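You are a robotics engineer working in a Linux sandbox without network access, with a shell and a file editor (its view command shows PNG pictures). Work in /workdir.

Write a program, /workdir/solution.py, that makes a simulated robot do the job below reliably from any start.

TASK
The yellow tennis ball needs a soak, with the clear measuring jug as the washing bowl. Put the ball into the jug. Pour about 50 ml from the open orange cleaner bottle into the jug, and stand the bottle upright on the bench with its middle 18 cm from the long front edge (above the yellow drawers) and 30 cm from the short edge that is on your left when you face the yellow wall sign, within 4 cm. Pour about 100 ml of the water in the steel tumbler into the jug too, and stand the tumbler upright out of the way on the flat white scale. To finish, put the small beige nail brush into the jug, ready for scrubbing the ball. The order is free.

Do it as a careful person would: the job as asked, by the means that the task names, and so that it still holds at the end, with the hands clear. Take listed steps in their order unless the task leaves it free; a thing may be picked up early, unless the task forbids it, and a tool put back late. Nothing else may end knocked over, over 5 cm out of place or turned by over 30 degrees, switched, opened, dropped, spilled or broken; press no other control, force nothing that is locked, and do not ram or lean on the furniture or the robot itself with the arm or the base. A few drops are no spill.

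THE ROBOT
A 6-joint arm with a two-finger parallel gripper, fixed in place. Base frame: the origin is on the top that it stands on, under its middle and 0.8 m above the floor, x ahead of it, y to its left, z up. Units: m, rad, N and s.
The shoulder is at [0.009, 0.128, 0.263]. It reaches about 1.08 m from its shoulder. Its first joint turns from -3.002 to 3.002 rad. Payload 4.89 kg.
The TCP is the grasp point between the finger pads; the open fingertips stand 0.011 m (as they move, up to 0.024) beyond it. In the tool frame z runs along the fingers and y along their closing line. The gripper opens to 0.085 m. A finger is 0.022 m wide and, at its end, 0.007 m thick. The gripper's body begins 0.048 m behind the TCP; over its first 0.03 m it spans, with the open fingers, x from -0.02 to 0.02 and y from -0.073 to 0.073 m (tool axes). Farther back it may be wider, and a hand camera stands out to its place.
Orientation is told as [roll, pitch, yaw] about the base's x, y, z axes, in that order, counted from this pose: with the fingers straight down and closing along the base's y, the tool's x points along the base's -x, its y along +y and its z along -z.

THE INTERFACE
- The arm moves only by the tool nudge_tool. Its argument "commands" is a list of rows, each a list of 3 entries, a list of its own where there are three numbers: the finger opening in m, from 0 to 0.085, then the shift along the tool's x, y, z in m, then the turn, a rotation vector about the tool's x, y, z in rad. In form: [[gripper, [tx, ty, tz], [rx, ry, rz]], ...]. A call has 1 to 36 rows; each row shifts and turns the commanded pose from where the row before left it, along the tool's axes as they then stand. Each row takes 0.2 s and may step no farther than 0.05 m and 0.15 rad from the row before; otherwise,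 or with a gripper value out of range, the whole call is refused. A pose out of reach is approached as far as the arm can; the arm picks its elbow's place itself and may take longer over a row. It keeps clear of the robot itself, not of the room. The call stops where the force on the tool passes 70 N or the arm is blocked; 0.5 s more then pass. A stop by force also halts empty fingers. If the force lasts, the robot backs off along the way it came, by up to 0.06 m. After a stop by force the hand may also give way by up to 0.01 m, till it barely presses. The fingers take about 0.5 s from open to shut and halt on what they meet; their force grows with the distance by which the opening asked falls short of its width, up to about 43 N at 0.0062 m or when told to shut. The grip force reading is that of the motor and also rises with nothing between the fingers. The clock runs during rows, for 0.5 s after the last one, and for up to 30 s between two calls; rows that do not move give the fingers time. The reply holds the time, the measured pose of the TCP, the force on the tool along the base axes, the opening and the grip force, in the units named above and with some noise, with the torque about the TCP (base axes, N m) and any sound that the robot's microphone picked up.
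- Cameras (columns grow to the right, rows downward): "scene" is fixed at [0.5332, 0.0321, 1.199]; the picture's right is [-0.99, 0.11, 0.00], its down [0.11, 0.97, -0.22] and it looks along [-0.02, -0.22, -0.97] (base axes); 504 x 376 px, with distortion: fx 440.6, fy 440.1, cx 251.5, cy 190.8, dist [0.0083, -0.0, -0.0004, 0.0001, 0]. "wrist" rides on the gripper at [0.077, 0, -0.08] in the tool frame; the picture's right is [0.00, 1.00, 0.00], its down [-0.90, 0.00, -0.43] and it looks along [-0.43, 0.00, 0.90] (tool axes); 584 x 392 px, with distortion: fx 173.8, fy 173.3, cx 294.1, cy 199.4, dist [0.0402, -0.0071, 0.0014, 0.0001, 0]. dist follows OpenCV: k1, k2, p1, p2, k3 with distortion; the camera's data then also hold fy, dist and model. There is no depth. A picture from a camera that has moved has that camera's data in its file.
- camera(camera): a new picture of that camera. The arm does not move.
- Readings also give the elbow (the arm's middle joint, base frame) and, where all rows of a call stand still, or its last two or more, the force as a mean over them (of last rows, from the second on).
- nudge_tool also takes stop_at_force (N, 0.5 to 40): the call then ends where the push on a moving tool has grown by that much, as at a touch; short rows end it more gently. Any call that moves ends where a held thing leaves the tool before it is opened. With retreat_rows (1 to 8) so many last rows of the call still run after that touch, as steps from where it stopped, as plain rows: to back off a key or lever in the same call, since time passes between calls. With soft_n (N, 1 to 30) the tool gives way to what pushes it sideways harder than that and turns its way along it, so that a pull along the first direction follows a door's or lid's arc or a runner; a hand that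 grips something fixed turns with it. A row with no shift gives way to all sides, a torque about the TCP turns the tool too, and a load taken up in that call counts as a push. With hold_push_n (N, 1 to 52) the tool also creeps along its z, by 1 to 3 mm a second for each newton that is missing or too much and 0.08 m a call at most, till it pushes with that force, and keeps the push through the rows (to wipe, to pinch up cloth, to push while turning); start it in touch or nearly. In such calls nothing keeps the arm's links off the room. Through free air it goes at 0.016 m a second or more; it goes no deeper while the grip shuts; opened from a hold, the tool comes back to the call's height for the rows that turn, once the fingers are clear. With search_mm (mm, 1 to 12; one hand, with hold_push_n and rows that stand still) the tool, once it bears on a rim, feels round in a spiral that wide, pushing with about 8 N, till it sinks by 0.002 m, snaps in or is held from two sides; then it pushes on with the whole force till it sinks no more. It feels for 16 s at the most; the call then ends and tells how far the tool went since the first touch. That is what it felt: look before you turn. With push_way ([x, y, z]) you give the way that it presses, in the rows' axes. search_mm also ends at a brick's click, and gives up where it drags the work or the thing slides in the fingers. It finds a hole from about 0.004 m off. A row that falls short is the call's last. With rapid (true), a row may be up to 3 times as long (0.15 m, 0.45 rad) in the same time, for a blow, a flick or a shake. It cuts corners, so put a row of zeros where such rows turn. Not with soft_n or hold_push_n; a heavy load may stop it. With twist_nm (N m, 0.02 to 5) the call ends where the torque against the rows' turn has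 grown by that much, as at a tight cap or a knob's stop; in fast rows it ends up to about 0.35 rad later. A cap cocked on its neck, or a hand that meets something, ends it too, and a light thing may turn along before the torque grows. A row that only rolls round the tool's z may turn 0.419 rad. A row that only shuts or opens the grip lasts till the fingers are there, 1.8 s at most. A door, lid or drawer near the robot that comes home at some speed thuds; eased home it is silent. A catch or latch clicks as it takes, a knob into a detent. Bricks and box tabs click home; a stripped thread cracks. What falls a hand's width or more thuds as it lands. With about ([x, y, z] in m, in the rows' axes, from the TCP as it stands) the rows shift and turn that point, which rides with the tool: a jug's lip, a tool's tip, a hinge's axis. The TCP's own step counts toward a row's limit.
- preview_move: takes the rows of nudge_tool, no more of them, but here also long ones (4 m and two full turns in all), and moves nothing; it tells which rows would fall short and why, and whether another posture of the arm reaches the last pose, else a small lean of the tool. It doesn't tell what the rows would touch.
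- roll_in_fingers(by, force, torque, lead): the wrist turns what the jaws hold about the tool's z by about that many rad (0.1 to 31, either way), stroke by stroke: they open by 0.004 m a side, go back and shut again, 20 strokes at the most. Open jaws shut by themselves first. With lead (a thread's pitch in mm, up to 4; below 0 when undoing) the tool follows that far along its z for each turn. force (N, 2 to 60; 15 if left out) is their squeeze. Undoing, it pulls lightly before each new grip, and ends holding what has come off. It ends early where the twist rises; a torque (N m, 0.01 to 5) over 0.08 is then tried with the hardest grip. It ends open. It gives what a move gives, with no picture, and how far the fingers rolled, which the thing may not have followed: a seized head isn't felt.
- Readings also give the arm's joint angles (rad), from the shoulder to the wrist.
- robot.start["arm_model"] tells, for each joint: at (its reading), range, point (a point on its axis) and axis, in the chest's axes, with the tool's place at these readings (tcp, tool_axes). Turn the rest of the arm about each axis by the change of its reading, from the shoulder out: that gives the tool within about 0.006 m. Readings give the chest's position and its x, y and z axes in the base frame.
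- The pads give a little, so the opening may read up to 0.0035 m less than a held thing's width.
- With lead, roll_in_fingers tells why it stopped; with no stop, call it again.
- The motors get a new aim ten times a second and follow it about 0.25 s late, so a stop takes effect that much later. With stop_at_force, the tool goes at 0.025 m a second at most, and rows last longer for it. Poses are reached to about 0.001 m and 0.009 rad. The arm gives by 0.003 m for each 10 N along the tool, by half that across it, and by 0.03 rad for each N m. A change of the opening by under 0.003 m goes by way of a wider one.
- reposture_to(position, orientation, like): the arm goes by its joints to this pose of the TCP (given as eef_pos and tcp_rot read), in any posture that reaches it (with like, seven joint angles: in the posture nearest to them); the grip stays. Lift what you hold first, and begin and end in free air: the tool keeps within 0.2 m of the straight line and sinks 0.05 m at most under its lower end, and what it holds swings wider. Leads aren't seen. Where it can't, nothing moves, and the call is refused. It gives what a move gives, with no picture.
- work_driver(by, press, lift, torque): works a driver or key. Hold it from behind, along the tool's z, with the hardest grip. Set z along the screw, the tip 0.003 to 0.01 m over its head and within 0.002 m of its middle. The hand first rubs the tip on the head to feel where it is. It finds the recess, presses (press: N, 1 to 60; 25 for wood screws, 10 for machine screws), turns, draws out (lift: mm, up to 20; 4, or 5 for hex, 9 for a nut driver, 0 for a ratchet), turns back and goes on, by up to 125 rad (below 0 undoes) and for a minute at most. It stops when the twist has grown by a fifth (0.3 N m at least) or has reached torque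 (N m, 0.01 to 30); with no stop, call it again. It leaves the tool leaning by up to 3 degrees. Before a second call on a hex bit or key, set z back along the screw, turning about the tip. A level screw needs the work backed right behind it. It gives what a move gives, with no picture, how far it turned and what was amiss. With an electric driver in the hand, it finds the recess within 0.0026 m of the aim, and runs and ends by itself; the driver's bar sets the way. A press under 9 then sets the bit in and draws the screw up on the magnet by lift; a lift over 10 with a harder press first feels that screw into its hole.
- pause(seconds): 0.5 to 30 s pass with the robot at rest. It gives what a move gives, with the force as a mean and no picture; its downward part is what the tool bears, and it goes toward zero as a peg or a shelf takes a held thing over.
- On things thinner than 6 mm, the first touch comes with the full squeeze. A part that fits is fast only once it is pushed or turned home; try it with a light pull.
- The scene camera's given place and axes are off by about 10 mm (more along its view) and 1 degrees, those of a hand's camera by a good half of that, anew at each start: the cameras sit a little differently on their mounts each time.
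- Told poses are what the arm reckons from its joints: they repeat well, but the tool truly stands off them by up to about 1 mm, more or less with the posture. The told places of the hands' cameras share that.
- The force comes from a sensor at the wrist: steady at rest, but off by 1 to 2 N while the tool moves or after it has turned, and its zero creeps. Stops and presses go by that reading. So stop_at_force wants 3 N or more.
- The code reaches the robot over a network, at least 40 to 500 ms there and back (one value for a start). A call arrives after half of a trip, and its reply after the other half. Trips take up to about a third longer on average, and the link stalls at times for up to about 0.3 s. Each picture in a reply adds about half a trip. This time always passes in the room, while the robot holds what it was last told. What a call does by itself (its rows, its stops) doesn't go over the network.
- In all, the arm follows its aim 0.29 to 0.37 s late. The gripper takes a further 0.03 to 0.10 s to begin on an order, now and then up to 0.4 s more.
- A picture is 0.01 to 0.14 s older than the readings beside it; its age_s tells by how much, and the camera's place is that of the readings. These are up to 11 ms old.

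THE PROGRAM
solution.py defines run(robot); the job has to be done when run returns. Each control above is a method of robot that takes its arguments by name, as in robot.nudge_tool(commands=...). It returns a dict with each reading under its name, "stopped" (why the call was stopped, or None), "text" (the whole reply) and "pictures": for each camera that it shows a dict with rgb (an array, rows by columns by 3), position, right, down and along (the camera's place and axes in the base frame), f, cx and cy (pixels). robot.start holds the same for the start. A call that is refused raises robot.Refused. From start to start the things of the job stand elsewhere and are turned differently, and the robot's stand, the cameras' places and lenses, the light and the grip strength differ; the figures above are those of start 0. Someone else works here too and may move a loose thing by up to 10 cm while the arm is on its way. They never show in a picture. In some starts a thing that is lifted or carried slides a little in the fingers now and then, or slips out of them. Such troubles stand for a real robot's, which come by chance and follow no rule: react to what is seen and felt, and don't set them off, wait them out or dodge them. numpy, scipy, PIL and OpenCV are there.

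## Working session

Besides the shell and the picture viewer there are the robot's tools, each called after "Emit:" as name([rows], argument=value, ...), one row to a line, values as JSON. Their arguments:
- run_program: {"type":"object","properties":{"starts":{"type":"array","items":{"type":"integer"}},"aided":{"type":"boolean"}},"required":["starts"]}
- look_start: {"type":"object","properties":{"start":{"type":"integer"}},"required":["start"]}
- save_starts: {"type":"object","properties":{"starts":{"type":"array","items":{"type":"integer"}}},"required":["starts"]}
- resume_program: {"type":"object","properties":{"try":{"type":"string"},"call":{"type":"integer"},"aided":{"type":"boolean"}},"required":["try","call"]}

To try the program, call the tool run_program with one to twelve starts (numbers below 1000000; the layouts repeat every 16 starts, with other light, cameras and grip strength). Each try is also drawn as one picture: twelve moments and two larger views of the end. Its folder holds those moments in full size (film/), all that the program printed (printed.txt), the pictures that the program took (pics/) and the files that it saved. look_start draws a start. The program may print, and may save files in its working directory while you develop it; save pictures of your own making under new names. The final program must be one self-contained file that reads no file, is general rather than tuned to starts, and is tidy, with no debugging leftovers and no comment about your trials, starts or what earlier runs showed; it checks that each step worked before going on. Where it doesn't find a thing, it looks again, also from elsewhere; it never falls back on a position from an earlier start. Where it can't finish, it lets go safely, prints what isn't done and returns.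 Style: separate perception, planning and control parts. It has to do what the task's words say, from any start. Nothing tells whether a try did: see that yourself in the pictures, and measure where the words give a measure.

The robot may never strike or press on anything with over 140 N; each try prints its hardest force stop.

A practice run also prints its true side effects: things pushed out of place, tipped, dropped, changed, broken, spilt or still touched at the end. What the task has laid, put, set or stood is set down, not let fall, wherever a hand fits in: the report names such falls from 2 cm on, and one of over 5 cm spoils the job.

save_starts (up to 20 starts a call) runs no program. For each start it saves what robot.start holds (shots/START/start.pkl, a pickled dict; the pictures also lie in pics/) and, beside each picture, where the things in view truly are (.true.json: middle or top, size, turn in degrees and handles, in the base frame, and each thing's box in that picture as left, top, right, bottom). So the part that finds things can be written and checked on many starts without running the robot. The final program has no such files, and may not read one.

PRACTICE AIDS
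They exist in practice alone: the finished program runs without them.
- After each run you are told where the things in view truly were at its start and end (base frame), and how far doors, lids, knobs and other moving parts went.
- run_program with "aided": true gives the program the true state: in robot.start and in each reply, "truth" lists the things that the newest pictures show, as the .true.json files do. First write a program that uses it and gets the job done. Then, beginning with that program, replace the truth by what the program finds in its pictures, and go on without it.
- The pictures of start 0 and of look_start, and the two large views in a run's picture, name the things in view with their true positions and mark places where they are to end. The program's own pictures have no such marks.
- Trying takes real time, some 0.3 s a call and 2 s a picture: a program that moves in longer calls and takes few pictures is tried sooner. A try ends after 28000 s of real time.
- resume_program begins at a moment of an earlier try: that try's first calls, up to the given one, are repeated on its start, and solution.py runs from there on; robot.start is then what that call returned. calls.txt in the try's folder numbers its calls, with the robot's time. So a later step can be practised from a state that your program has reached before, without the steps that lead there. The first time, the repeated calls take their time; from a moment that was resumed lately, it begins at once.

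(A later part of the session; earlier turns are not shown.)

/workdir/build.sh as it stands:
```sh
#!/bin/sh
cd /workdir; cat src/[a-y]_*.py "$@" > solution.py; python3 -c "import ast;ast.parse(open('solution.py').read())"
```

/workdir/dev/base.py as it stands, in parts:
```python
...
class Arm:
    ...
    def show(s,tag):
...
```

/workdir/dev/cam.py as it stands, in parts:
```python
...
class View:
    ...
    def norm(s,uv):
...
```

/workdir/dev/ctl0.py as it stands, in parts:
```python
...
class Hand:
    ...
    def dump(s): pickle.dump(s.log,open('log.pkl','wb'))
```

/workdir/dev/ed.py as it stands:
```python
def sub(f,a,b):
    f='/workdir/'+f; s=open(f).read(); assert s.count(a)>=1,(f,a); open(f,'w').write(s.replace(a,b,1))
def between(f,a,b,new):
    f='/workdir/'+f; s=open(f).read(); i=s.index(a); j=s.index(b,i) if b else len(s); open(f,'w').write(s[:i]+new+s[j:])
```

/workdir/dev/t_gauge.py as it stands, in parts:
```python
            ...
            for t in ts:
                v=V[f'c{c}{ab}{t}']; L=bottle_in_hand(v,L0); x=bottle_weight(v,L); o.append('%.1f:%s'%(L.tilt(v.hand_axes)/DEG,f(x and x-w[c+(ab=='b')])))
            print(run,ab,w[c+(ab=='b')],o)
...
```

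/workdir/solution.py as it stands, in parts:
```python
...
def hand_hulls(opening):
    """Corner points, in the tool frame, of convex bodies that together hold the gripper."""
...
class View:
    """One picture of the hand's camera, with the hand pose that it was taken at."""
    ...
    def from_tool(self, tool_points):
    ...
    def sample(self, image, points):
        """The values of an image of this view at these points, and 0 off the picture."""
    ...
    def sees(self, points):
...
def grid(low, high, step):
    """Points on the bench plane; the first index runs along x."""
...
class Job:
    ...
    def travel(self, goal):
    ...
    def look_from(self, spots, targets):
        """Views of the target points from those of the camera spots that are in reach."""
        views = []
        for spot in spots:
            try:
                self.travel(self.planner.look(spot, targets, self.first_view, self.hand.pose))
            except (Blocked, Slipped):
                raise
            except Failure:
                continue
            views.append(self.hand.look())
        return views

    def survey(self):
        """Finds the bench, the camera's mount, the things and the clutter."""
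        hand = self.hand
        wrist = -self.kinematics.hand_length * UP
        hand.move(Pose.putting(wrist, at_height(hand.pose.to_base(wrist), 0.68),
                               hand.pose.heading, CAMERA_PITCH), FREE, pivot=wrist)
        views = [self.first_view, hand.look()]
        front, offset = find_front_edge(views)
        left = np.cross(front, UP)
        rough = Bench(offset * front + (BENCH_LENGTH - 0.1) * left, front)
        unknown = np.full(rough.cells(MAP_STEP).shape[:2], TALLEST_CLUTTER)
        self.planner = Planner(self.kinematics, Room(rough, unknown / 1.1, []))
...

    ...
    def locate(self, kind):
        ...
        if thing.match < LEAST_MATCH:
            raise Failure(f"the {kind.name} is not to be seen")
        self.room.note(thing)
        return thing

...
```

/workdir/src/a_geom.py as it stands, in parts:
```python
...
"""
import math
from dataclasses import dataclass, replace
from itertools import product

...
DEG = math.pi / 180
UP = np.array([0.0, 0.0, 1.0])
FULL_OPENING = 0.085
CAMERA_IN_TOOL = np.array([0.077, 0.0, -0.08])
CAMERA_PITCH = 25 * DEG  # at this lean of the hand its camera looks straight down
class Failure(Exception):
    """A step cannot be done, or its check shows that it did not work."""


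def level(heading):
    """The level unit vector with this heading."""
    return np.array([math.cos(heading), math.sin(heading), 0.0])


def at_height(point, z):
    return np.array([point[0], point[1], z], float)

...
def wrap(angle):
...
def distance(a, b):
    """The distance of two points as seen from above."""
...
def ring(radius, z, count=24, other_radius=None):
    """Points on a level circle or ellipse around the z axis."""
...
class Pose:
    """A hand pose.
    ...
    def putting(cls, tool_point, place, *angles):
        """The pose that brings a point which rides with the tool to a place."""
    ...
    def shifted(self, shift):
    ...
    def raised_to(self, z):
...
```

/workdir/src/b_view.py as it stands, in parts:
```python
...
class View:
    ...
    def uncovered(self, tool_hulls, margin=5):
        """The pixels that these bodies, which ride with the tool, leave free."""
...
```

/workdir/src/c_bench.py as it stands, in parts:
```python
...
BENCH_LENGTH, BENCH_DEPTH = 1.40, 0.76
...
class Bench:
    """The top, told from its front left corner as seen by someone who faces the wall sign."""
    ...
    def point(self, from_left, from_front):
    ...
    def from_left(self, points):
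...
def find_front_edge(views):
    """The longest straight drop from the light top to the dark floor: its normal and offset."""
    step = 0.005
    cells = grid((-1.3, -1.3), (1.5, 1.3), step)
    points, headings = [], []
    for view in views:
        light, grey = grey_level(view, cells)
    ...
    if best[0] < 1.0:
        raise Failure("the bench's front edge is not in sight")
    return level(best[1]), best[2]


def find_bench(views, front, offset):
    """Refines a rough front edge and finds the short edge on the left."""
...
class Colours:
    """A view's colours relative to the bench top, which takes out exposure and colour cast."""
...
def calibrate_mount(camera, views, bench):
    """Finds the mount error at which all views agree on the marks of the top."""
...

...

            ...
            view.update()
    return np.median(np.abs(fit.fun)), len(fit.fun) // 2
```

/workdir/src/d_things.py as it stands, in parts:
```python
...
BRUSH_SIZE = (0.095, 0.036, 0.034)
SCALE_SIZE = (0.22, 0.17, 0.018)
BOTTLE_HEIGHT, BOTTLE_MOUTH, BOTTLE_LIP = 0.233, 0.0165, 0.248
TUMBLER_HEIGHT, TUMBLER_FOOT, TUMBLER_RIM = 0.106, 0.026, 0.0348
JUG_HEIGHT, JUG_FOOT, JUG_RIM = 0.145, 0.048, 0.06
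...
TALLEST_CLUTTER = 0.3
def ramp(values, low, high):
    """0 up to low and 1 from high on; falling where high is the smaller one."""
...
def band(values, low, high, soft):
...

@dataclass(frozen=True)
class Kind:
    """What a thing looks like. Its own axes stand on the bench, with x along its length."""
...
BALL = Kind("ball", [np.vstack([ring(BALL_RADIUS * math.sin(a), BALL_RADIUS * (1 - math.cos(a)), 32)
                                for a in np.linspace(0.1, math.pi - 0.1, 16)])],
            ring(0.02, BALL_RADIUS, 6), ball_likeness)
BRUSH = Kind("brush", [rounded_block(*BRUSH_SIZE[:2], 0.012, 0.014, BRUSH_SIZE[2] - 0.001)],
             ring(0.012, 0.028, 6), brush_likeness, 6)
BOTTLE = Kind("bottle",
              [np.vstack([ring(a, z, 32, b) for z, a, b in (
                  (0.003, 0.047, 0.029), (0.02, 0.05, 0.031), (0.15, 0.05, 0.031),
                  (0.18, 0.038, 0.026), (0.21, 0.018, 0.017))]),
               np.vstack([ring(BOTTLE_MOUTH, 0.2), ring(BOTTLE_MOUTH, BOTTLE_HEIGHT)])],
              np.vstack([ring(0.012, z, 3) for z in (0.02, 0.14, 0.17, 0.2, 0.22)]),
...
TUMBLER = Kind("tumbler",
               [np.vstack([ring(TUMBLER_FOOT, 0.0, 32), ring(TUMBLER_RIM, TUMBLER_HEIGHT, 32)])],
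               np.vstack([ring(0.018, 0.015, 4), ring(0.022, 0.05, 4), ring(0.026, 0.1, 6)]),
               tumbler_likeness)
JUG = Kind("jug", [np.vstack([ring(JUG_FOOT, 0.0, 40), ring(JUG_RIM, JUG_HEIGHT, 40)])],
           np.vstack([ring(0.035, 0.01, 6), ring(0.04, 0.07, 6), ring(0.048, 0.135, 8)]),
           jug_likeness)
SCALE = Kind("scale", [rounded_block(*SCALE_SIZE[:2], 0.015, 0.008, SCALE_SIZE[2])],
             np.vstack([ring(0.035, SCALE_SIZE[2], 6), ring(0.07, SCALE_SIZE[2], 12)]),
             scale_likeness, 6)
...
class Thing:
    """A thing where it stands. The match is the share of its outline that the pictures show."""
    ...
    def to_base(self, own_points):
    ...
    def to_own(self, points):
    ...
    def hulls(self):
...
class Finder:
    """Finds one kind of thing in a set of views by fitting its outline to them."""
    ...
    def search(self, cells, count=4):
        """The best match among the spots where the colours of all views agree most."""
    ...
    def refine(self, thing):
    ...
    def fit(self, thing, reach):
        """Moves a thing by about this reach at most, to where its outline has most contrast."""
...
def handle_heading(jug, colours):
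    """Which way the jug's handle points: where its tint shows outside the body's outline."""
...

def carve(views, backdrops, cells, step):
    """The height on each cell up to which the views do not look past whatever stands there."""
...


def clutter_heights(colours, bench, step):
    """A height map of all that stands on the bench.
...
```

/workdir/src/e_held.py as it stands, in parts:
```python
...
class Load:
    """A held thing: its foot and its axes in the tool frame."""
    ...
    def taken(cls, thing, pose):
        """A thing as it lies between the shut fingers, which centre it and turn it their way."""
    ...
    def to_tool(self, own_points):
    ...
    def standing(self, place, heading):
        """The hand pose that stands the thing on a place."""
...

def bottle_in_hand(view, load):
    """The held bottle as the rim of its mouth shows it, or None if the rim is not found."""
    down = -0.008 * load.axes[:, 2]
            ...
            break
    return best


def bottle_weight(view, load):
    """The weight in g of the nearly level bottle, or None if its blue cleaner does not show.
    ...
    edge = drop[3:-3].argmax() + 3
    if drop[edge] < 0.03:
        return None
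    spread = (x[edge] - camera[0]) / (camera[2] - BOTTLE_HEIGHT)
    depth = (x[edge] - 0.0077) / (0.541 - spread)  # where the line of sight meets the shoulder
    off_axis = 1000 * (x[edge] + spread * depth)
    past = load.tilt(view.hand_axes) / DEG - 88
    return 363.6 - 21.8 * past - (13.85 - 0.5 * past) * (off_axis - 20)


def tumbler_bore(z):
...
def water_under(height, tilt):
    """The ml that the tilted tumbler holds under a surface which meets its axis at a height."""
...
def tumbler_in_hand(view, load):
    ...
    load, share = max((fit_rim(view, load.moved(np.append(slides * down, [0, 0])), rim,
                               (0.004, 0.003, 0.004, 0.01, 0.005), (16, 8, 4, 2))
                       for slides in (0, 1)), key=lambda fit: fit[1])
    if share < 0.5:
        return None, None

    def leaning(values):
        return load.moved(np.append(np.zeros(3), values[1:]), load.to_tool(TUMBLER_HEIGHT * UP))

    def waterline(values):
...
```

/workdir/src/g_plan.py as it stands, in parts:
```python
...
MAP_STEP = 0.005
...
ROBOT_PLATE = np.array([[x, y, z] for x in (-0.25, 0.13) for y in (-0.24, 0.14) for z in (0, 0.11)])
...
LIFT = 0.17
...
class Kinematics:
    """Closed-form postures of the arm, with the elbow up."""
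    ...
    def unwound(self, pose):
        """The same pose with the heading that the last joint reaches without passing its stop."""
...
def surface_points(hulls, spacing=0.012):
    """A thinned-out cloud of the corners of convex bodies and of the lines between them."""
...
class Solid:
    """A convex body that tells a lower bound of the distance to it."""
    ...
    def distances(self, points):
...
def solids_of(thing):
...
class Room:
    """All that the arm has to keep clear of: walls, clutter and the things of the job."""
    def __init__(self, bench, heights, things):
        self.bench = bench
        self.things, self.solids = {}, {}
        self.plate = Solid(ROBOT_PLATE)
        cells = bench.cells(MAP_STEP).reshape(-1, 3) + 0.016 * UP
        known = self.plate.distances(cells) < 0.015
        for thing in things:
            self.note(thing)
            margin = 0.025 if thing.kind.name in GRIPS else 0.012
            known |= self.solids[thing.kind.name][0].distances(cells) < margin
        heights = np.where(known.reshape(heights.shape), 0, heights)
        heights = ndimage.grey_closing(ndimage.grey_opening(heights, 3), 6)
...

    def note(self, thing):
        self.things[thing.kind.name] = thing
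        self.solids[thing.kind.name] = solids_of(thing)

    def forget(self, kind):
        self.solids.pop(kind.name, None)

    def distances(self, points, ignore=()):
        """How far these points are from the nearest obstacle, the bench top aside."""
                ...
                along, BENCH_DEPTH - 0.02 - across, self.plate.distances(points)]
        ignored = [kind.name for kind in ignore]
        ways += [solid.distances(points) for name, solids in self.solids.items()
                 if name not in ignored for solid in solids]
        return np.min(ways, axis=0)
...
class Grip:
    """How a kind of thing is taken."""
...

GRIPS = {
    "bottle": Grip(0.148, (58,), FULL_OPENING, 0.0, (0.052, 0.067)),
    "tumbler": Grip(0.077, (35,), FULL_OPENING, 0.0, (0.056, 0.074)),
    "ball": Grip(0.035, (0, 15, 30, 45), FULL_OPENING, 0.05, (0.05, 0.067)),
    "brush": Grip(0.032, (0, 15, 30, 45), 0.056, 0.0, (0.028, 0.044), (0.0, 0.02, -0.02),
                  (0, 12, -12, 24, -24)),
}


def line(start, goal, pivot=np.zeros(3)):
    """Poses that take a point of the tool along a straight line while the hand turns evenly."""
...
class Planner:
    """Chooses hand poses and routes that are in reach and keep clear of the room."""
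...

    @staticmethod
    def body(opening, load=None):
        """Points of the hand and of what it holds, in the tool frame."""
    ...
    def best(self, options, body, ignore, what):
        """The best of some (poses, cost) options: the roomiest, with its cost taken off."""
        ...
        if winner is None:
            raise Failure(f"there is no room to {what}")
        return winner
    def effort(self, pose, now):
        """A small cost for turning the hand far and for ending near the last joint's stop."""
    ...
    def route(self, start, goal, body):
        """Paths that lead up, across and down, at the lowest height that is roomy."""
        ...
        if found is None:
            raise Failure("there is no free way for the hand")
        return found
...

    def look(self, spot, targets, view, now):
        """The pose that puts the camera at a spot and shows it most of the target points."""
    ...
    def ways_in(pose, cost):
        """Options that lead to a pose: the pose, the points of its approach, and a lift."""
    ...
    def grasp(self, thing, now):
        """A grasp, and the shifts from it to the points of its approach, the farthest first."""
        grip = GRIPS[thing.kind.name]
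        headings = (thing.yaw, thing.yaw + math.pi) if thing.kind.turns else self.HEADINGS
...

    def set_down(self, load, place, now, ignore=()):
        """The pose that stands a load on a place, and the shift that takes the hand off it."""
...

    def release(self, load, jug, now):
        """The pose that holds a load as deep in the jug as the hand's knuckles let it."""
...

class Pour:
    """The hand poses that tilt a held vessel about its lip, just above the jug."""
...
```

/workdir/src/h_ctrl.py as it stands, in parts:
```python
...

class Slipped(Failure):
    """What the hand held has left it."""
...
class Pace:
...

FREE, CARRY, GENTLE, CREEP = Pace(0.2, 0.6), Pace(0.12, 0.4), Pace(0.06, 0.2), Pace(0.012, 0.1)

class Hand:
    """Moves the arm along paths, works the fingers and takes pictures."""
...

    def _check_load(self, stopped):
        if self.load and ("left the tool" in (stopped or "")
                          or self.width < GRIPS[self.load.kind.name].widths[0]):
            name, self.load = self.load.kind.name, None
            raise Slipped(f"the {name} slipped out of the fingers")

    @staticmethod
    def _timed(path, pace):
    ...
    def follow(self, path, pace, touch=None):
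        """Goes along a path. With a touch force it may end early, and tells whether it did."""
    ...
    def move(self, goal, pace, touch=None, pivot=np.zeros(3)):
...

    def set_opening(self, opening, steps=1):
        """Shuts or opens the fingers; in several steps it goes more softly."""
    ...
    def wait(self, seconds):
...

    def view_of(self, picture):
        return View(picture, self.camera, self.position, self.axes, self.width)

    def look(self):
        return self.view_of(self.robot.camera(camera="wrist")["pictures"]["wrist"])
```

```bash
cd /workdir && cat > tmp/e.py <<'E'
exec(open('/workdir/dev/ed.py').read())
# ---- failures
sub('src/a_geom.py','''    """A step cannot be done, or its check shows that it did not work."""
''','''    """A step cannot be done, or its check shows that it did not work."""


class NoRoom(Failure):
    """No pose or way is in reach and clear."""


class Mishap(Failure):
    """Something went otherwise than planned, and the step is worth another try."""
''')
sub('src/c_bench.py','''    return np.median(np.abs(fit.fun)), len(fit.fun) // 2
''','')
sub('src/c_bench.py','''    """The longest straight drop from the light top to the dark floor: its normal and offset."""
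''','''    """The longest straight drop from the light top to the dark floor: its normal and offset.

    This is the free long edge, above the drawers; the other one lies at the wall with the sign.
    """
''')
# ---- things
sub('src/d_things.py','''@dataclass(frozen=True)
class Kind:''','''def cleaner_likeness(c):
    return band(c.hue, 195, 245, 10) * ramp(c.saturation, 0.1, 0.25), True


@dataclass(frozen=True, eq=False)
class Kind:''')
sub('src/d_things.py','''def carve(''','''def display_heading(scale, colours):
    """Which way the scale's display points: toward its darker end."""
    patch = grid((0.07, -0.04), (0.1, 0.04), 0.005).reshape(-1, 3) + SCALE_SIZE[2] * UP

    def whiteness(yaw):
        points = replace(scale, yaw=yaw).to_base(patch)
        values = np.concatenate([c.view.sample(c.value, points)[c.view.sees(points)]
                                 for c in colours])
        return values.sum() / (len(values) + 1)
    return min(scale.yaw, scale.yaw + math.pi, key=whiteness)


def find_thing(kind, colours, cells):
    """The best match for a kind of thing that stands on one of these cells."""
    thing = Finder(kind, colours).search(cells)
    if kind is JUG:
        return replace(thing, yaw=handle_heading(thing, colours))
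    if kind is SCALE:
        return replace(thing, yaw=display_heading(thing, colours))
    return thing


def area_in_jug(jug, colours, likeness, z):
    """The area that looks like something through the jug's mouth, taken at a height."""
    view = colours.view
    step = 0.002
    points = jug.foot + grid((-JUG_RIM, -JUG_RIM), (JUG_RIM, JUG_RIM), step) + z * UP
    inside = np.linalg.norm((points - jug.foot)[..., :2], axis=-1) < JUG_RIM - 0.006
    return (view.sample(likeness(colours)[0] * view.clear, points[inside]) > 0.4).sum() * step ** 2


def carve(''')
sub('src/d_things.py','SCALE_SIZE = (0.22, 0.17, 0.018)\n','SCALE_SIZE = (0.22, 0.17, 0.018)\nSCALE_PAN = np.array([-0.015, 0.0, SCALE_SIZE[2]])  # the middle of the part that weighs\n')
# ---- held
sub('src/e_held.py','''def bottle_in_hand(view, load):
    """The held bottle as the rim of its mouth shows it, or None if the rim is not found."""''','''def bottle_in_hand(view, load):
    """The held bottle as the rim of its mouth shows it, and its weight. What is not found is None."""''')
sub('src/e_held.py','''            break
    return best
''','''            break
    return best, best and bottle_weight(view, best)
''')
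sub('src/e_held.py','''    if drop[edge] < 0.03:
        return None
''','''    past = load.tilt(view.hand_axes) / DEG - 88
    if drop[edge] < 0.03 or not -7.5 < past < -1:
        return None
''')
sub('src/e_held.py','''    past = load.tilt(view.hand_axes) / DEG - 88
    return 363.6''','''    return 363.6''')
# ---- planning
s=open('src/g_plan.py').read()
s=s.replace('raise Failure(f"there is no room','raise NoRoom(f"there is no room').replace('raise Failure("there is no free','raise NoRoom("there is no free')
open('src/g_plan.py','w').write(s)
between('src/g_plan.py','        self.things, self.solids = {}, {}','        heights = np.where','''        self.solids = {}
        self.plate = Solid(ROBOT_PLATE)
        cells = bench.cells(MAP_STEP).reshape(-1, 3) + 0.016 * UP
        known = self.plate.distances(cells) < 0.015
        for thing in things:
            self.note(thing)
            margin = 0.025 if thing.kind in GRIPS else 0.012
            known |= self.solids[thing.kind][0].distances(cells) < margin
''')
between('src/g_plan.py','    def note(self, thing)','    def distances(self, points, ignore','''    def note(self, thing):
        self.solids[thing.kind] = solids_of(thing)

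    def forget(self, kind):
        self.solids.pop(kind, None)

''')
sub('src/g_plan.py','''        ignored = [kind.name for kind in ignore]
        ways += [solid.distances(points) for name, solids in self.solids.items()
                 if name not in ignored for solid in solids]''','''        ways += [solid.distances(points) for kind, solids in self.solids.items()
                 if kind not in ignore for solid in solids]''')
between('src/g_plan.py','GRIPS = {','def line(','''GRIPS = {
    BOTTLE: Grip(0.148, (58,), FULL_OPENING, 0.0, (0.052, 0.067), (0.003,)),
    TUMBLER: Grip(0.077, (35,), FULL_OPENING, 0.0, (0.056, 0.074)),
    BALL: Grip(0.035, (0, 15, 30, 45), FULL_OPENING, 0.05, (0.0505, 0.067)),
    BRUSH: Grip(0.032, (0, 15, 30, 45), 0.056, 0.0, (0.028, 0.044), (0.0, 0.02, -0.02),
                (0, 12, -12, 24, -24)),
}


''')
sub('src/g_plan.py','grip = GRIPS[thing.kind.name]','grip = GRIPS[thing.kind]')
between('src/g_plan.py','    def look(self','    @staticmethod\n    def ways_in','''    def look(self, spot, targets, view, now, load):
        """The pose that puts the camera at a spot and shows it most of the target points."""
        leans = np.array([12, 25, 38] if load else [0, 12, 25, 38]) * DEG
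        options = []
        for heading, lean in product(self.HEADINGS[::2], leans):
            pose = Pose.putting(CAMERA_IN_TOOL, spot, heading, lean)
            seen = view.sees(view.from_tool(pose.to_tool(targets)))
            options.append(([pose], 0.05 * (1 - seen.mean()) + self.effort(pose, now)))
        return self.best(options, self.body(FULL_OPENING, load), (), "look from there")[0]

''')
between('src/g_plan.py','    def set_down(','    def release(','''    def set_down(self, load, goal, now, support):
        """The pose that stands a load at or near a goal, and the shift that clears the hand."""
        options = []
        for heading, shift in product(self.HEADINGS, [np.zeros(3), *ring(0.018, 0, 6)]):
            pose = self.kinematics.unwound(load.standing(goal + shift, heading))
            options += self.ways_in(pose, self.effort(pose, now) + 1.5 * np.linalg.norm(shift))
        pose, clear, *_ = self.best(options, self.body(FULL_OPENING, load), [support],
                                    f"stand the {load.kind.name}")
        return pose, clear.position - pose.position

''')
between('src/g_plan.py','class Pour:',None,'''def bottle_keeps(tilt):
    return np.interp(tilt / DEG, (85, 92, 94, 95, 96, 98, 100, 104),
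                     (500, 375, 359, 338, 318, 266, 222, 130))


def tumbler_keeps(tilt):
    return water_under(TUMBLER_HEIGHT - tumbler_bore(TUMBLER_HEIGHT) * math.tan(tilt), tilt) + 2


@dataclass(frozen=True, eq=False)
class Dose:
    """What is poured from a vessel, and how. Tilts are in degrees here."""
    liquid: str
    amount: float
    tolerance: float
    vessel: Kind
    lip: np.ndarray
    in_hand: object  # (View, Load) -> (the load as it is seen, how much is in it)
    keeps: object  # a tilt in rad -> how much stays in the vessel
    tilts: tuple  # the range in which it pours
    way_down: tuple  # the tilts at which the hand stops to look
    way_back: tuple
    seconds: float  # that the liquid takes to run out

    def tilt_to_keep(self, amount):
        tilts = np.linspace(*self.tilts, 200) * DEG
        return tilts[np.argmin([abs(self.keeps(tilt) - amount) for tilt in tilts])]


CLEANER = Dose("cleaner", 50, 12, BOTTLE, np.array([BOTTLE_MOUTH, 0, BOTTLE_LIP]), bottle_in_hand,
               bottle_keeps, (88, 102), (60, 70, 78, 82, 84, 86), (86, 84, 82), 8)
WATER = Dose("water", 100, 10, TUMBLER, np.array([TUMBLER_RIM, 0, TUMBLER_HEIGHT]), tumbler_in_hand,
             tumbler_keeps, (45, 80), (10, 20), (36, 30), 5)


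class Pour:
    """The hand poses that tilt a held vessel about its lip, just above the jug."""

    GAP = 0.02

    def __init__(self, dose, jug, heading):
        self.dose, self.jug, self.heading = dose, jug, heading
        self.own_points = surface_points(dose.vessel.hulls + [dose.lip[None]])
        self.hand_points = surface_points(hand_hulls(0.065))

    def pose(self, load, tilt):
        spot = at_height(self.jug.foot - 0.012 * level(self.heading), 0)
        pose = Pose.putting(load.to_tool(self.dose.lip), spot, self.heading,
                            load.upright_lean - tilt)
        points = pose.to_base(np.vstack([load.to_tool(self.own_points), self.hand_points]))
        beyond_rim = np.linalg.norm((points - self.jug.foot)[:, :2], axis=1) - JUG_RIM - 0.04
        needed = JUG_HEIGHT + self.GAP - np.clip(beyond_rim, 0, 0.02) - points[:, 2]
        return pose.shifted(needed.max() * UP)

    def path(self, load, now, tilt):
        first = load.upright_lean - now.lean
        tilts = np.linspace(first, tilt, int(abs(tilt - first) / (2 * DEG)) + 2)
        return [now] + [self.pose(load, between) for between in tilts[1:]]

    @classmethod
    def plan(cls, planner, dose, load, jug, now):
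        """Chooses the side to pour from, with room to spare for a vessel that sags in the grip."""
        pour = cls(dose, jug, 0.0)
        options = []
        for pour.heading in planner.HEADINGS:
            poses = [pour.pose(load, tilt) for tilt in np.linspace(0, dose.tilts[1] + 4, 7) * DEG]
            options.append((poses, planner.effort(poses[0], now)))
        poses = planner.best(options, planner.body(0.065, load), [JUG], "pour")
        pour.heading = planner.kinematics.unwound(poses[0]).heading
        return pour
''')
# ---- control
between('src/h_ctrl.py','class Slipped','@dataclass(frozen=True)\nclass Pace','''class Slipped(Mishap):
    """What the hand held has left it."""

    def __init__(self, kind):
        super().__init__(f"the {kind.name} slipped out of the fingers")
        self.kind = kind


class Blocked(Mishap):
    """The hand did not get where it was sent."""


''')
between('src/h_ctrl.py','    def _check_load','    @staticmethod\n    def _timed','''    def _check_load(self, stopped):
        if self.load and ("left the tool" in (stopped or "")
                          or self.width < GRIPS[self.load.kind].widths[0]):
            kind, self.load = self.load.kind, None
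            raise Slipped(kind)

''')
sub('src/h_ctrl.py','''    def set_opening(''','''    def travel(self, goal, planner):
        for path in planner.route(self.pose, goal, planner.body(self.width, self.load)):
            self.follow(path, CARRY if self.load else FREE)

    def holds(self, kind):
        return self.load is not None and self.load.kind is kind

    def set_opening(''')
between('src/h_ctrl.py','    def view_of',None,'''    def view_of(self, picture):
        view = View(picture, self.camera, self.position, self.axes, self.width)
        if self.load:
            view.clear &= view.uncovered(self.load.hulls(), 10)
        return view

    def look(self):
        return self.view_of(self.robot.camera(camera="wrist")["pictures"]["wrist"])
''')
sub('src/h_ctrl.py','FREE, CARRY, GENTLE, CREEP = Pace(0.2, 0.6), Pace(0.12, 0.4), Pace(0.06, 0.2), Pace(0.012, 0.1)','FREE, CARRY, GENTLE = Pace(0.2, 0.6), Pace(0.12, 0.4), Pace(0.06, 0.2)\nCREEP, FEEL = Pace(0.012, 0.1), Pace(0.008, 0.1)')
E
python3 tmp/e.py
cat > src/j_scout.py <<'E'


# ======================================================================================
# The job: looking around
# ======================================================================================

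KINDS = (BOTTLE, JUG, TUMBLER, SCALE, BALL, BRUSH)
LEAST_MATCH = 0.22
SAME_PLACE = 0.008
# Camera spots: along the bench from the arm, inward from the front edge, and high.
SURVEY_SPOTS = ((0.25, 0.48, 0.5), (0.52, 0.5, 0.55), (0.78, 0.42, 0.48), (0.85, 0.17, 0.45),
                (0.75, -0.1, 0.48), (0.55, 0.18, 0.55), (0.5, -0.14, 0.5), (0.25, -0.1, 0.5),
                (0.27, 0.18, 0.47))


class Scout:
    """Takes the hand's camera round, and keeps track of where everything is."""

    def __init__(self, hand):
        self.hand, self.kinematics = hand, hand.kinematics
        self.bench = self.room = self.planner = None
        self.things = {}  # where each thing was last known to be
        self.in_doubt = set(KINDS)
        self.confirmed = set()  # doubted, but then found where they were

    def survey(self):
        """Finds the bench, the camera's mount, the things and the clutter."""
        views, front, offset = self._first_look()
        left = np.cross(front, UP)
        self.bench = Bench(offset * front + (BENCH_LENGTH - 0.1) * left, front)
        self._map(np.full(self.bench.cells(MAP_STEP).shape[:2], TALLEST_CLUTTER / 1.1))
        for shift in (np.zeros(3), 0.07 * left + 0.04 * UP, 0.07 * front - 0.05 * left):
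            views += self._tour(shift)
            try:
                rough = find_bench(views, front, offset)
                calibrate_mount(self.hand.camera, views, rough)
                self.bench = find_bench(views, rough.front, rough.corner @ rough.front)
                break
            except Failure as failure:
                print(f"Looking again, since {failure}.")
        else:
            raise Failure("the bench could not be measured")
        colours = [Colours(view, self.bench) for view in views]
        for kind in KINDS:
            self._search(kind, colours)
        self._map(clutter_heights(colours, self.bench, MAP_STEP))

    def _first_look(self):
        """Views from high above the start, turning until the front edge is in sight."""
        hand = self.hand
        views = [hand.look()]
        wrist = -self.kinematics.hand_length * UP
        place, heading = at_height(hand.pose.to_base(wrist), 0.68), hand.pose.heading
        for spin in (0, 0.8, 1.6, 2.4):
            hand.move(Pose.putting(wrist, place, heading + spin, CAMERA_PITCH), FREE, pivot=wrist)
            views.append(hand.look())
            with suppress(Failure):
                return views, *find_front_edge(views)
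        raise Failure("the bench's front edge is not in sight")

    def _map(self, heights):
        self.room = Room(self.bench, heights, self.things.values())
        self.planner = Planner(self.kinematics, self.room)

    def _tour(self, shift):
        """Views of the whole bench."""
        bench, pivot = self.bench, self.kinematics.pivot
        spots = [bench.point(bench.from_left(pivot) - along, inward) + z * UP + shift
                 for along, inward, z in SURVEY_SPOTS]
        cells = bench.cells(0.05).reshape(-1, 3)
        reach = np.linalg.norm((cells - pivot)[:, :2], axis=1)
        return list(self._views(spots, cells[(reach > 0.15) & (reach < 1.25)]))

    def _views(self, spots, targets):
        """Views of the target points from those of the camera spots that are in reach."""
        hand = self.hand
        view = hand.look()
        for spot in spots:
            with suppress(NoRoom):
                hand.travel(self.planner.look(spot, targets, view, hand.pose, hand.load),
                            self.planner)
                yield hand.look()

    def _search(self, kind, colours):
        thing = find_thing(kind, colours, self.bench.cells(0.01))
        scale = self.things.get(SCALE)
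        if kind in GRIPS and scale and (np.abs(scale.to_own(thing.foot)[:2]) < 0.08).all():
            thing = Finder(kind, colours).refine(
                replace(thing, foot=at_height(thing.foot, SCALE_SIZE[2])))
        if thing.match > LEAST_MATCH:
            self.note(thing)

    def note(self, thing):
        self.things[thing.kind] = thing
        self.in_doubt.discard(thing.kind)
        self.room.note(thing)

    def lose(self, kind, place):
        """Notes that a thing has left the hand somewhere above a place."""
        self.things[kind] = Thing(kind, at_height(place, 0))
        self.in_doubt.add(kind)

    def where(self, kind):
        """A thing where it stands. One in doubt is looked for nearby, then all over the bench."""
        last, views = self.things.get(kind), []
        for attempt in range(0 if last else 1, 3):
            if kind not in self.in_doubt:
                break
            if attempt == 0:
                views += self._views(last.foot + ring(0.15, 0.47, 5),
                                     last.foot + np.vstack([ring(0.15, z, 8) for z in (0, 0.1)]))
            else:
                views = self._tour(0.06 * level(attempt * math.pi))
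            self._search(kind, [Colours(view, self.bench) for view in views])
            if last and last.match and distance(last.foot, self.things[kind].foot) < SAME_PLACE:
                self.confirmed.add(kind)
        if kind in self.in_doubt:
            raise Failure(f"the {kind.name} is not to be seen")
        return self.things[kind]

    def watch(self, kind, view=None):
        """A thing as a new picture shows it. It is a mishap if it is not where it was."""
        thing = self.things[kind]
        seen = Finder(kind, [Colours(view or self.hand.look(), self.bench)]).refine(thing)
        if seen.match > LEAST_MATCH and distance(seen.foot, thing.foot) < SAME_PLACE:
            self.note(replace(seen, foot=(thing.foot + seen.foot) / 2,
                              yaw=thing.yaw + (seen.yaw - thing.yaw) / 3))
        elif kind not in self.confirmed:
            self.in_doubt.add(kind)
            raise Mishap(f"the {kind.name} does not show where it was")
        return self.things[kind]

    def visit(self, kind, height):
        """Looks at a thing from right above, or from as near to that as is in reach."""
        foot = self.where(kind).foot
        spots = foot + np.vstack([height * UP, ring(0.06, height + 0.05, 6)])
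        view = next(self._views(spots, foot + ring(0.1, 0.05, 12)), None)
        if view is None:
            raise NoRoom(f"there is no room to look at the {kind.name}")
        self.watch(kind, view)
        return Colours(view, self.bench)

    def shows_in_jug(self, likeness, z):
        colours = self.visit(JUG, 0.4)
        return area_in_jug(self.things[JUG], colours, likeness, z) > 6e-4
E
cat > src/k_job.py <<'E'


# ======================================================================================
# The job: its steps
# ======================================================================================

BOTTLE_FROM_LEFT, BOTTLE_FROM_FRONT = 0.30, 0.18
NEAR_GOAL = 0.027
TRIES = 7


class Job:
    """Each step can begin again after a mishap, and returns once its result has been checked."""

    def __init__(self, robot):
        self.hand = Hand(robot, Kinematics(robot.start))
        self.scout = Scout(self.hand)
        self.full, self.left = {}, {}  # what each dose's vessel held at first, and holds now

    @property
    def planner(self):
        return self.scout.planner

    # ---- taking and letting go ---------------------------------------------------------

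    def take(self, kind):
        hand, grip = self.hand, GRIPS[kind]
        if hand.holds(kind):
            return
        self.put_back()
        grasp, approach = self.planner.grasp(self.scout.where(kind), hand.pose)
        hand.opening = grip.opening
        hand.travel(grasp.shifted(approach[0]), self.planner)
        try:
            self.close_in(kind, grasp, approach)
        except Mishap:
            hand.set_opening(grip.opening)
            hand.move(grasp.shifted(approach[0]), GENTLE)
            raise
        hand.load = Load.taken(self.scout.things[kind], hand.pose)
        self.scout.room.forget(kind)
        hand.move(hand.pose.shifted(0.02 * UP), CREEP)
        hand.move(hand.pose.shifted((LIFT - 0.02) * UP), GENTLE)

    def close_in(self, kind, grasp, approach):
        """Goes in step by step, aiming anew by a picture at each, and shuts the fingers."""
        hand, grip, first = self.hand, GRIPS[kind], self.scout.things[kind]
        for shift in approach[1:] + [np.zeros(3)]:
            thing = self.scout.watch(kind)
            aim = replace(grasp, position=thing.to_base(first.to_own(grasp.position)),
                          heading=grasp.heading + thing.yaw - first.yaw)
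            if hand.move(aim.shifted(shift), GENTLE, touch=7 if shift[2] < 0.05 else None):
                if np.linalg.norm(hand.position - aim.position) > 0.007:
                    self.scout.in_doubt.add(kind)
                    raise Mishap(f"the hand touched something on its way to the {kind.name}")
                hand.move(hand.pose.shifted(0.1 * approach[-1]), CREEP)
        hand.set_opening(grip.squeeze)
        if not grip.widths[0] < hand.width < grip.widths[1]:
            self.scout.in_doubt.add(kind)
            raise Mishap(f"the fingers missed the {kind.name}")

    def track(self, view=None):
        """Sees how a held vessel lies in the fingers now. Gives how much is in it, if that shows."""
        hand = self.hand
        for dose in (CLEANER, WATER):
            if hand.holds(dose.vessel):
                load, amount = dose.in_hand(view or hand.look(), hand.load)
                hand.load = load or hand.load
                return amount
        return None

    def set_down(self, goal, support=None):
        """Lowers the held thing until it is felt to stand, and lets go of it."""
        hand, kind = self.hand, self.hand.load.kind
        pose, clear = self.planner.set_down(hand.load, goal, hand.pose, support)
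        place = pose.to_base(hand.load.foot)
        hand.travel(pose.shifted(LIFT * UP), self.planner)
        if support:
            self.scout.watch(support)
        for height in (0.05, 0.018):
            self.track()
            pose = hand.load.standing(place, pose.heading)
            hand.move(pose.shifted(height * UP), GENTLE)
        for _ in range(3):
            touched = hand.move(pose.shifted(-0.015 * UP), FEEL, touch=3.5)
            if touched and hand.position[2] < pose.position[2] + 0.012:
                break
        else:
            raise Blocked(f"the {kind.name} was not felt to stand")
        hand.load = None
        hand.set_opening(GRIPS[kind].opening)
        self.scout.note(Thing(kind, place, pose.heading))
        hand.move(hand.pose.shifted(clear), GENTLE)

    def put_back(self):
        """Frees the hand by standing what it holds where that was taken from."""
        if self.hand.load:
            self.set_down(self.scout.things[self.hand.load.kind].foot, None)

    # ---- pouring -----------------------------------------------------------------------

    def tilt(self, pour, tilt, pace=GENTLE):
        self.hand.follow(pour.path(self.hand.load, self.hand.pose, tilt), pace)

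    def gauge(self, pour, stops, watch_jug):
        """Tilts from stop to stop, and gives the amounts that the pictures there show."""
        amounts = []
        for stop in stops:
            self.tilt(pour, stop * DEG)
            view = self.hand.look()
            amounts.append(self.track(view))
            if watch_jug and stop <= 70:
                pour.jug = self.scout.watch(JUG, view)
        return [amount for amount in amounts if amount is not None]

    def let_run(self, pour, tilt):
        """Keeps the vessel at a tilt, even if it sags in the grip, while the liquid runs out."""
        hand = self.hand
        self.tilt(pour, tilt - 8 * DEG)
        self.tilt(pour, tilt, CREEP)
        end = hand.reading["time"] + pour.dose.seconds
        for _ in range(10):
            hand.wait(1.5)
            if pour.dose is CLEANER:
                self.track()
            if hand.load.tilt(hand.axes) < tilt - 0.4 * DEG:
                self.tilt(pour, tilt, CREEP)
                end = hand.reading["time"] + pour.dose.seconds
            if hand.reading["time"] > end:
                break
        return hand.load.tilt(hand.axes)

    def measure_out(self, pour):
        """Pours, gauges what is left, and tops up until the dose is out."""
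        dose = pour.dose
        amounts = self.gauge(pour, dose.way_down, True)
        if dose not in self.full:
            if not amounts:
                raise Mishap(f"the {dose.liquid} does not show in the {dose.vessel.name}")
            self.full[dose] = self.left[dose] = np.median(amounts)
        wanted = aim = self.full[dose] - dose.amount
        for _ in range(4):
            if self.left[dose] < wanted + dose.tolerance:
                return
            expected = dose.keeps(self.let_run(pour, dose.tilt_to_keep(aim)))
            self.left[dose] = min(self.left[dose], expected)
            self.left[dose] = np.median(self.gauge(pour, dose.way_back, False) + [expected])
            aim = expected - 0.8 * (self.left[dose] - wanted)
        raise Failure(f"too little {dose.liquid} runs out")

    # ---- the steps ---------------------------------------------------------------------

    def pour(self, dose):
        hand = self.hand
        self.scout.where(JUG)
        self.take(dose.vessel)
        self.track()
        pour = Pour.plan(self.planner, dose, hand.load, self.scout.where(JUG), hand.pose)
        hand.travel(pour.pose(hand.load, 0), self.planner)
        try:
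            self.measure_out(pour)
        finally:
            if hand.load:
                self.tilt(pour, 0)
        poured = self.full[dose] - self.left[dose]
        print(f"Poured about {poured:.0f} ml of {dose.liquid}.")
        if poured > dose.amount + 2 * dose.tolerance:
            raise Failure(f"too much {dose.liquid} ran out")

    def goal_of(self, kind):
        """Where a vessel is to stand, and the thing that it stands on."""
        if kind is BOTTLE:
            return self.scout.bench.point(BOTTLE_FROM_LEFT, BOTTLE_FROM_FRONT), None
        return self.scout.where(SCALE).to_base(SCALE_PAN), SCALE

    def at_goal(self, kind):
        return (not self.hand.holds(kind)
                and distance(self.scout.where(kind).foot, self.goal_of(kind)[0]) < NEAR_GOAL)

    def stand(self, kind):
        if not self.at_goal(kind):
            self.take(kind)
            self.set_down(*self.goal_of(kind))
        self.scout.visit(kind, 0.45)
        if not self.at_goal(kind):
            raise Mishap(f"the {kind.name} stands off its place")

    def see_cleaner(self):
        if not self.scout.shows_in_jug(cleaner_likeness, 0.005):
            raise Failure("no cleaner shows in the jug")

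    def put_in_jug(self, kind):
        hand, scout = self.hand, self.scout
        if kind in scout.in_doubt and scout.shows_in_jug(kind.likeness, 0.06):
            return
        self.take(kind)
        pose = self.planner.release(hand.load, scout.where(JUG), hand.pose)
        hand.travel(pose.shifted(0.12 * UP), self.planner)
        for height in (0.05, 0.0):
            before = scout.things[JUG].foot
            pose = pose.shifted(scout.watch(JUG).foot - before)
            if hand.move(pose.shifted(height * UP), GENTLE, touch=None if height else 4):
                break
        hand.load = None
        hand.set_opening(0.072 if kind is BALL else 0.048, 3)
        scout.lose(kind, pose.position)
        hand.move(pose.shifted(0.12 * UP), GENTLE)
        if not scout.shows_in_jug(kind.likeness, 0.06):
            raise Mishap(f"the {kind.name} does not show in the jug")

    # ---- the whole ---------------------------------------------------------------------

    def recover(self, mishap):
        """Gets the hand into free air again."""
        hand = self.hand
        if isinstance(mishap, Slipped):
            hand.set_opening(GRIPS[mishap.kind].opening)
            self.scout.lose(mishap.kind, hand.position)
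        if isinstance(mishap, (Slipped, Blocked)):
            hand.move(hand.pose.raised_to(0.3), GENTLE)
            hand.wait(2)

    def persist(self, step, *arguments):
        """Does a step, anew after each mishap. Gives the reason if it stays undone."""
        self.scout.confirmed.clear()
        mishap = None
        for _ in range(TRIES):
            try:
                if mishap:
                    self.recover(mishap)
                step(*arguments)
                return None
            except Mishap as new_mishap:
                mishap = new_mishap
                print(f"Trying again, since {mishap}.")
            except Failure as failure:
                return failure
        return mishap

    def run(self):
        failure = self.persist(self.scout.survey)
        if failure:
            print(f"Nothing is done, since {failure}.")
            return
        steps = (("pour the cleaner", self.pour, CLEANER),
                 ("stand the bottle", self.stand, BOTTLE),
                 ("see the cleaner in the jug", self.see_cleaner),
                 ("pour the water", self.pour, WATER),
                 ("stand the tumbler", self.stand, TUMBLER),
                 ("put the ball in", self.put_in_jug, BALL),
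                 ("put the brush in", self.put_in_jug, BRUSH),
                 ("stand the bottle", self.stand, BOTTLE),
                 ("stand the tumbler", self.stand, TUMBLER),
                 ("free the hand", self.put_back))
        outcomes = {name: self.persist(*step) for name, *step in steps}
        for name, failure in outcomes.items():
            if failure:
                print(f"Not done: {name}, since {failure}.")
        if not any(outcomes.values()):
            print("The job is done.")


def run(robot):
    Job(robot).run()
E
python3 - <<'E'
exec(open('/workdir/dev/ed.py').read())
sub('src/a_geom.py','import math\n','import math\nfrom contextlib import suppress\n')
E
cat > dev/wrap.py <<'E'


import pickle as _pk, traceback as _tb, builtins as _bi, time as _tm
_LOG=[]; _NOTES=[]; _TAG=['']; _LAST=[None]; _CALLS=[0]; _TRUE={}
def _fmt(a):
    if isinstance(a,(float,np.floating)): return '%.3g'%a if abs(a)<100 else '%.0f'%a
    if isinstance(a,np.ndarray): return np.array2string(a,precision=1,suppress_small=True)
    return str(a)
def note(*a): _NOTES.append('%5.1f c%d #%d '%(_LAST[0]['time'] if _LAST[0] else 0,_CALLS[0],len(_LOG)-1)+' '.join(map(_fmt,a)))
def mark(t): _TAG[0]=t
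def print(*a): note('PRINT',*a); _bi.print(*a)
class _Spy:
    def __init__(s,r):
        s.r=r; s.start=r.start; s.Refused=r.Refused; s.keep(r.start)
    def keep(s,x):
        _LAST[0]={k:v for k,v in x.items() if k not in('pictures','truth','text')}
        if x.get('stopped'): note('STOPPED' if 'as was asked' not in x['stopped'] else 'touch',x['stopped'][:70],np.array(x['eef_pos'])*1000,np.array(x['wrist_force']))
        for l in x.get('text','').split('\n'):
            if l.startswith('heard'): note(l)
        return x
    def nudge_tool(s,**k): _CALLS[0]+=1; return s.keep(s.r.nudge_tool(**k))
    def pause(s,**k): _CALLS[0]+=1; return s.keep(s.r.pause(**k))
    def camera(s,camera):
        _CALLS[0]+=1; r=s.r.camera(camera=camera); _LOG.append((_TAG[0] or 'n%d'%len(_LOG),camera,dict(r,reading=_LAST[0],load=_JOB[0].hand.load and (_JOB[0].hand.load.kind.name,_JOB[0].hand.load.foot,_JOB[0].hand.load.axes)))); _TAG[0]=''; return r
_JOB=[]
def _after(cls,name,f):
    old=getattr(cls,name) if not isinstance(cls,dict) else cls[name]
    def new(*a,**k):
        r=old(*a,**k); f(r,*a,**k); return r
    if isinstance(cls,dict): cls[name]=new
    else: setattr(cls,name,new)
_after(Job,'__init__',lambda r,s,robot:_JOB.append(s))
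_after(globals(),'find_thing',lambda t,k,c,cells:note('found',k.name,t.foot[:2]*1000,t.yaw/DEG,t.match,len(c)))
_after(globals(),'area_in_jug',lambda a,j,c,l,z:note('area',l.__name__,a*1e4))
_after(Finder,'refine',lambda t,s,t0:len(s.views)==1 and note('watch',t.kind.name,(t.foot-t0.foot)[:2]*1000,(t.yaw-t0.yaw)/DEG,t.match))
_after(Planner,'grasp',lambda r,s,t,now:note('grasp',t.kind.name,r[0].angles/DEG,(r[0].position-t.foot)*1000))
_after(Planner,'set_down',lambda r,s,l,g,now,sup:note('set_down',r[0].angles/DEG,(r[0].to_base(l.foot)-g)*1000,'z',r[0].position[2]*1000))
_after(Job,'close_in',lambda r,s,*a:note('width',s.hand.width,s.hand.reading['grip_force']))
_after(Job,'let_run',lambda r,s,p,t:note('ran',p.heading/DEG,'aim %.2f got %.2f'%(t/DEG,r/DEG)))
def _tr(r,s,view=None):
    L=s.hand.load
    if L: note('track lean %.1f tilt %.1f'%(L.upright_lean/DEG,L.tilt(s.hand.axes)/DEG),-L.foot@L.axes*1000,r,'LOST' if L is _tr.last else '')
    _tr.last=L
_tr.last=None
_after(Job,'track',_tr)
_run=run
def run(robot):
    t0=_tm.process_time()
    try: _run(_Spy(robot))
    except Exception: note(_tb.format_exc()); _bi.print(_tb.format_exc()[-400:])
    finally:
        note('cpu',_tm.process_time()-t0)
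        _pk.dump(_LOG,open('log.pkl','wb')); open('notes.txt','w').write('\n'.join(_NOTES)+'\n')
        j=_JOB[0]; b=j.scout.bench
        if b: _pk.dump((j.hand.camera.mount_error,b.corner,b.front),open('cal.pkl','wb'))
E
./build.sh dev/wrap.py; python3 -c "
import sys; sys.path.insert(0,'/workdir'); import solution as s
for d in (s.CLEANER,s.WATER): print(d.tilt_to_keep({50:386,100:155}[d.amount]-d.amount)/s.DEG)"; python3 -m pyflakes solution.py 2>/dev/null | head; du -sh runs; df -h /workdir | tail -1
```

```text
95.10552763819095
69.9748743718593
1.4G	runs
/dev/vda        252G  2.8G   79G   4% /
```

```bash
cd /workdir && cat > tmp/e.py <<'E'
exec(open('/workdir/dev/ed.py').read())
between('src/k_job.py','    def let_run','    def measure_out','''    def let_run(self, pour, tilt):
        """Keeps the vessel at a tilt, even if it sags in the grip, while the liquid runs out."""
        hand = self.hand
        self.tilt(pour, tilt - 8 * DEG)
        for _ in range(4):
            self.tilt(pour, tilt, CREEP)
            end = hand.reading["time"] + pour.dose.seconds
            while True:
                hand.wait(1.5)
                self.track()
                if hand.load.tilt(hand.axes) < tilt - 0.4 * DEG:
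                    break
                if hand.reading["time"] > end:
                    return

''')
between('src/k_job.py','            expected = dose.keeps(self.let_run','        raise Failure(f"too little','''            self.let_run(pour, dose.tilt_to_keep(aim))
            self.left[dose], steepest = wanted, self.hand.axes
            amounts = self.gauge(pour, dose.way_back, False)
            expected = dose.keeps(self.hand.load.tilt(steepest))
            self.left[dose] = np.median(amounts + [expected])
            aim = expected - 0.8 * (self.left[dose] - wanted)
''')
sub('src/e_held.py','(0.004, 0.003, 0.004, 0.01, 0.005)','(0.004, 0.003, 0.004, 0.001, 0.001)')
sub('src/e_held.py','''        return None, None

    def leaning''','''        return None, None
    if load.tilt(view.hand_axes) > 42 * DEG:
        return load, None

    def leaning''')
between('src/j_scout.py','        last, views = self.things.get(kind), []','    def watch','''        if kind not in self.in_doubt:
            return self.things[kind]
        last = self.things.get(kind)
        for attempt in range(0 if last else 1, 3):
            if attempt == 0:
                targets = np.vstack([ring(0.15, z, 8) for z in (0, 0.1)])
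                views = self._views(last.foot + ring(0.15, 0.47, 5), last.foot + targets)
            else:
                views = self._tour(0.06 * level(attempt * math.pi))
            self._search(kind, [Colours(view, self.bench) for view in views])
            if kind not in self.in_doubt:
                if last and distance(last.foot, self.things[kind].foot) < SAME_PLACE:
                    self.confirmed.add(kind)
                return self.things[kind]
        raise Failure(f"the {kind.name} is not to be seen")

''')
sub('src/j_scout.py','''        thing = find_thing(kind''','''        if not colours:
            return
        thing = find_thing(kind''')
sub('dev/wrap.py',"'aim %.2f got %.2f'%(t/DEG,r/DEG)","'aim %.2f got %.2f'%(t/DEG,s.hand.load.tilt(s.hand.axes)/DEG)")
E
python3 tmp/e.py; ./build.sh dev/wrap.py; sed -i 's/L=bottle_in_hand(v,L0)/L,_=bottle_in_hand(v,L0)/g' dev/t_gauge.py; python3 dev/t_gauge.py | tail -7
```

```text
0 ['78.2:  -', '81.9:387', '85.1:385', '87.3:  -', '88.1:  -', '88.8:  -', '88.1:  -', '84.8:333', '81.8:322']
2 ['76.4:  -', '78.3:  -', '79.2:  -', '81.2:393', '82.4:381', '83.3:386', '82.0:388', '78.9:  -', '75.9:  -']
3 ['78.5:  -', '82.7:389', '85.4:384', '87.5:  -', '88.3:  -', '89.4:  -', '88.3:  -', '85.3:335', '82.3:341']
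7 ['76.3:  -', '80.4:  -', '82.8:385', '85.5:381', '86.3:382', '87.2:  -', '86.3:366', '83.2:377', '79.9:  -']
0 ['35.3:155', '35.3:155', '35.0:154', '36.6:152', '35.0:  -', '35.2: 58', '34.9: 60', '35.0:  -'] 0.26215386390686035
2 ['35.5:155', '34.9:155', '35.0:156', '36.5:153', '37.5:150', '35.3: 61', '34.9: 62', '35.0:  -'] 0.265582799911499
7 ['35.1:154', '35.1:155', '35.4:155', '36.9:153', '35.0:  -', '34.9: 62', '35.0: 61', '35.5:127'] 0.2379894256591797
```

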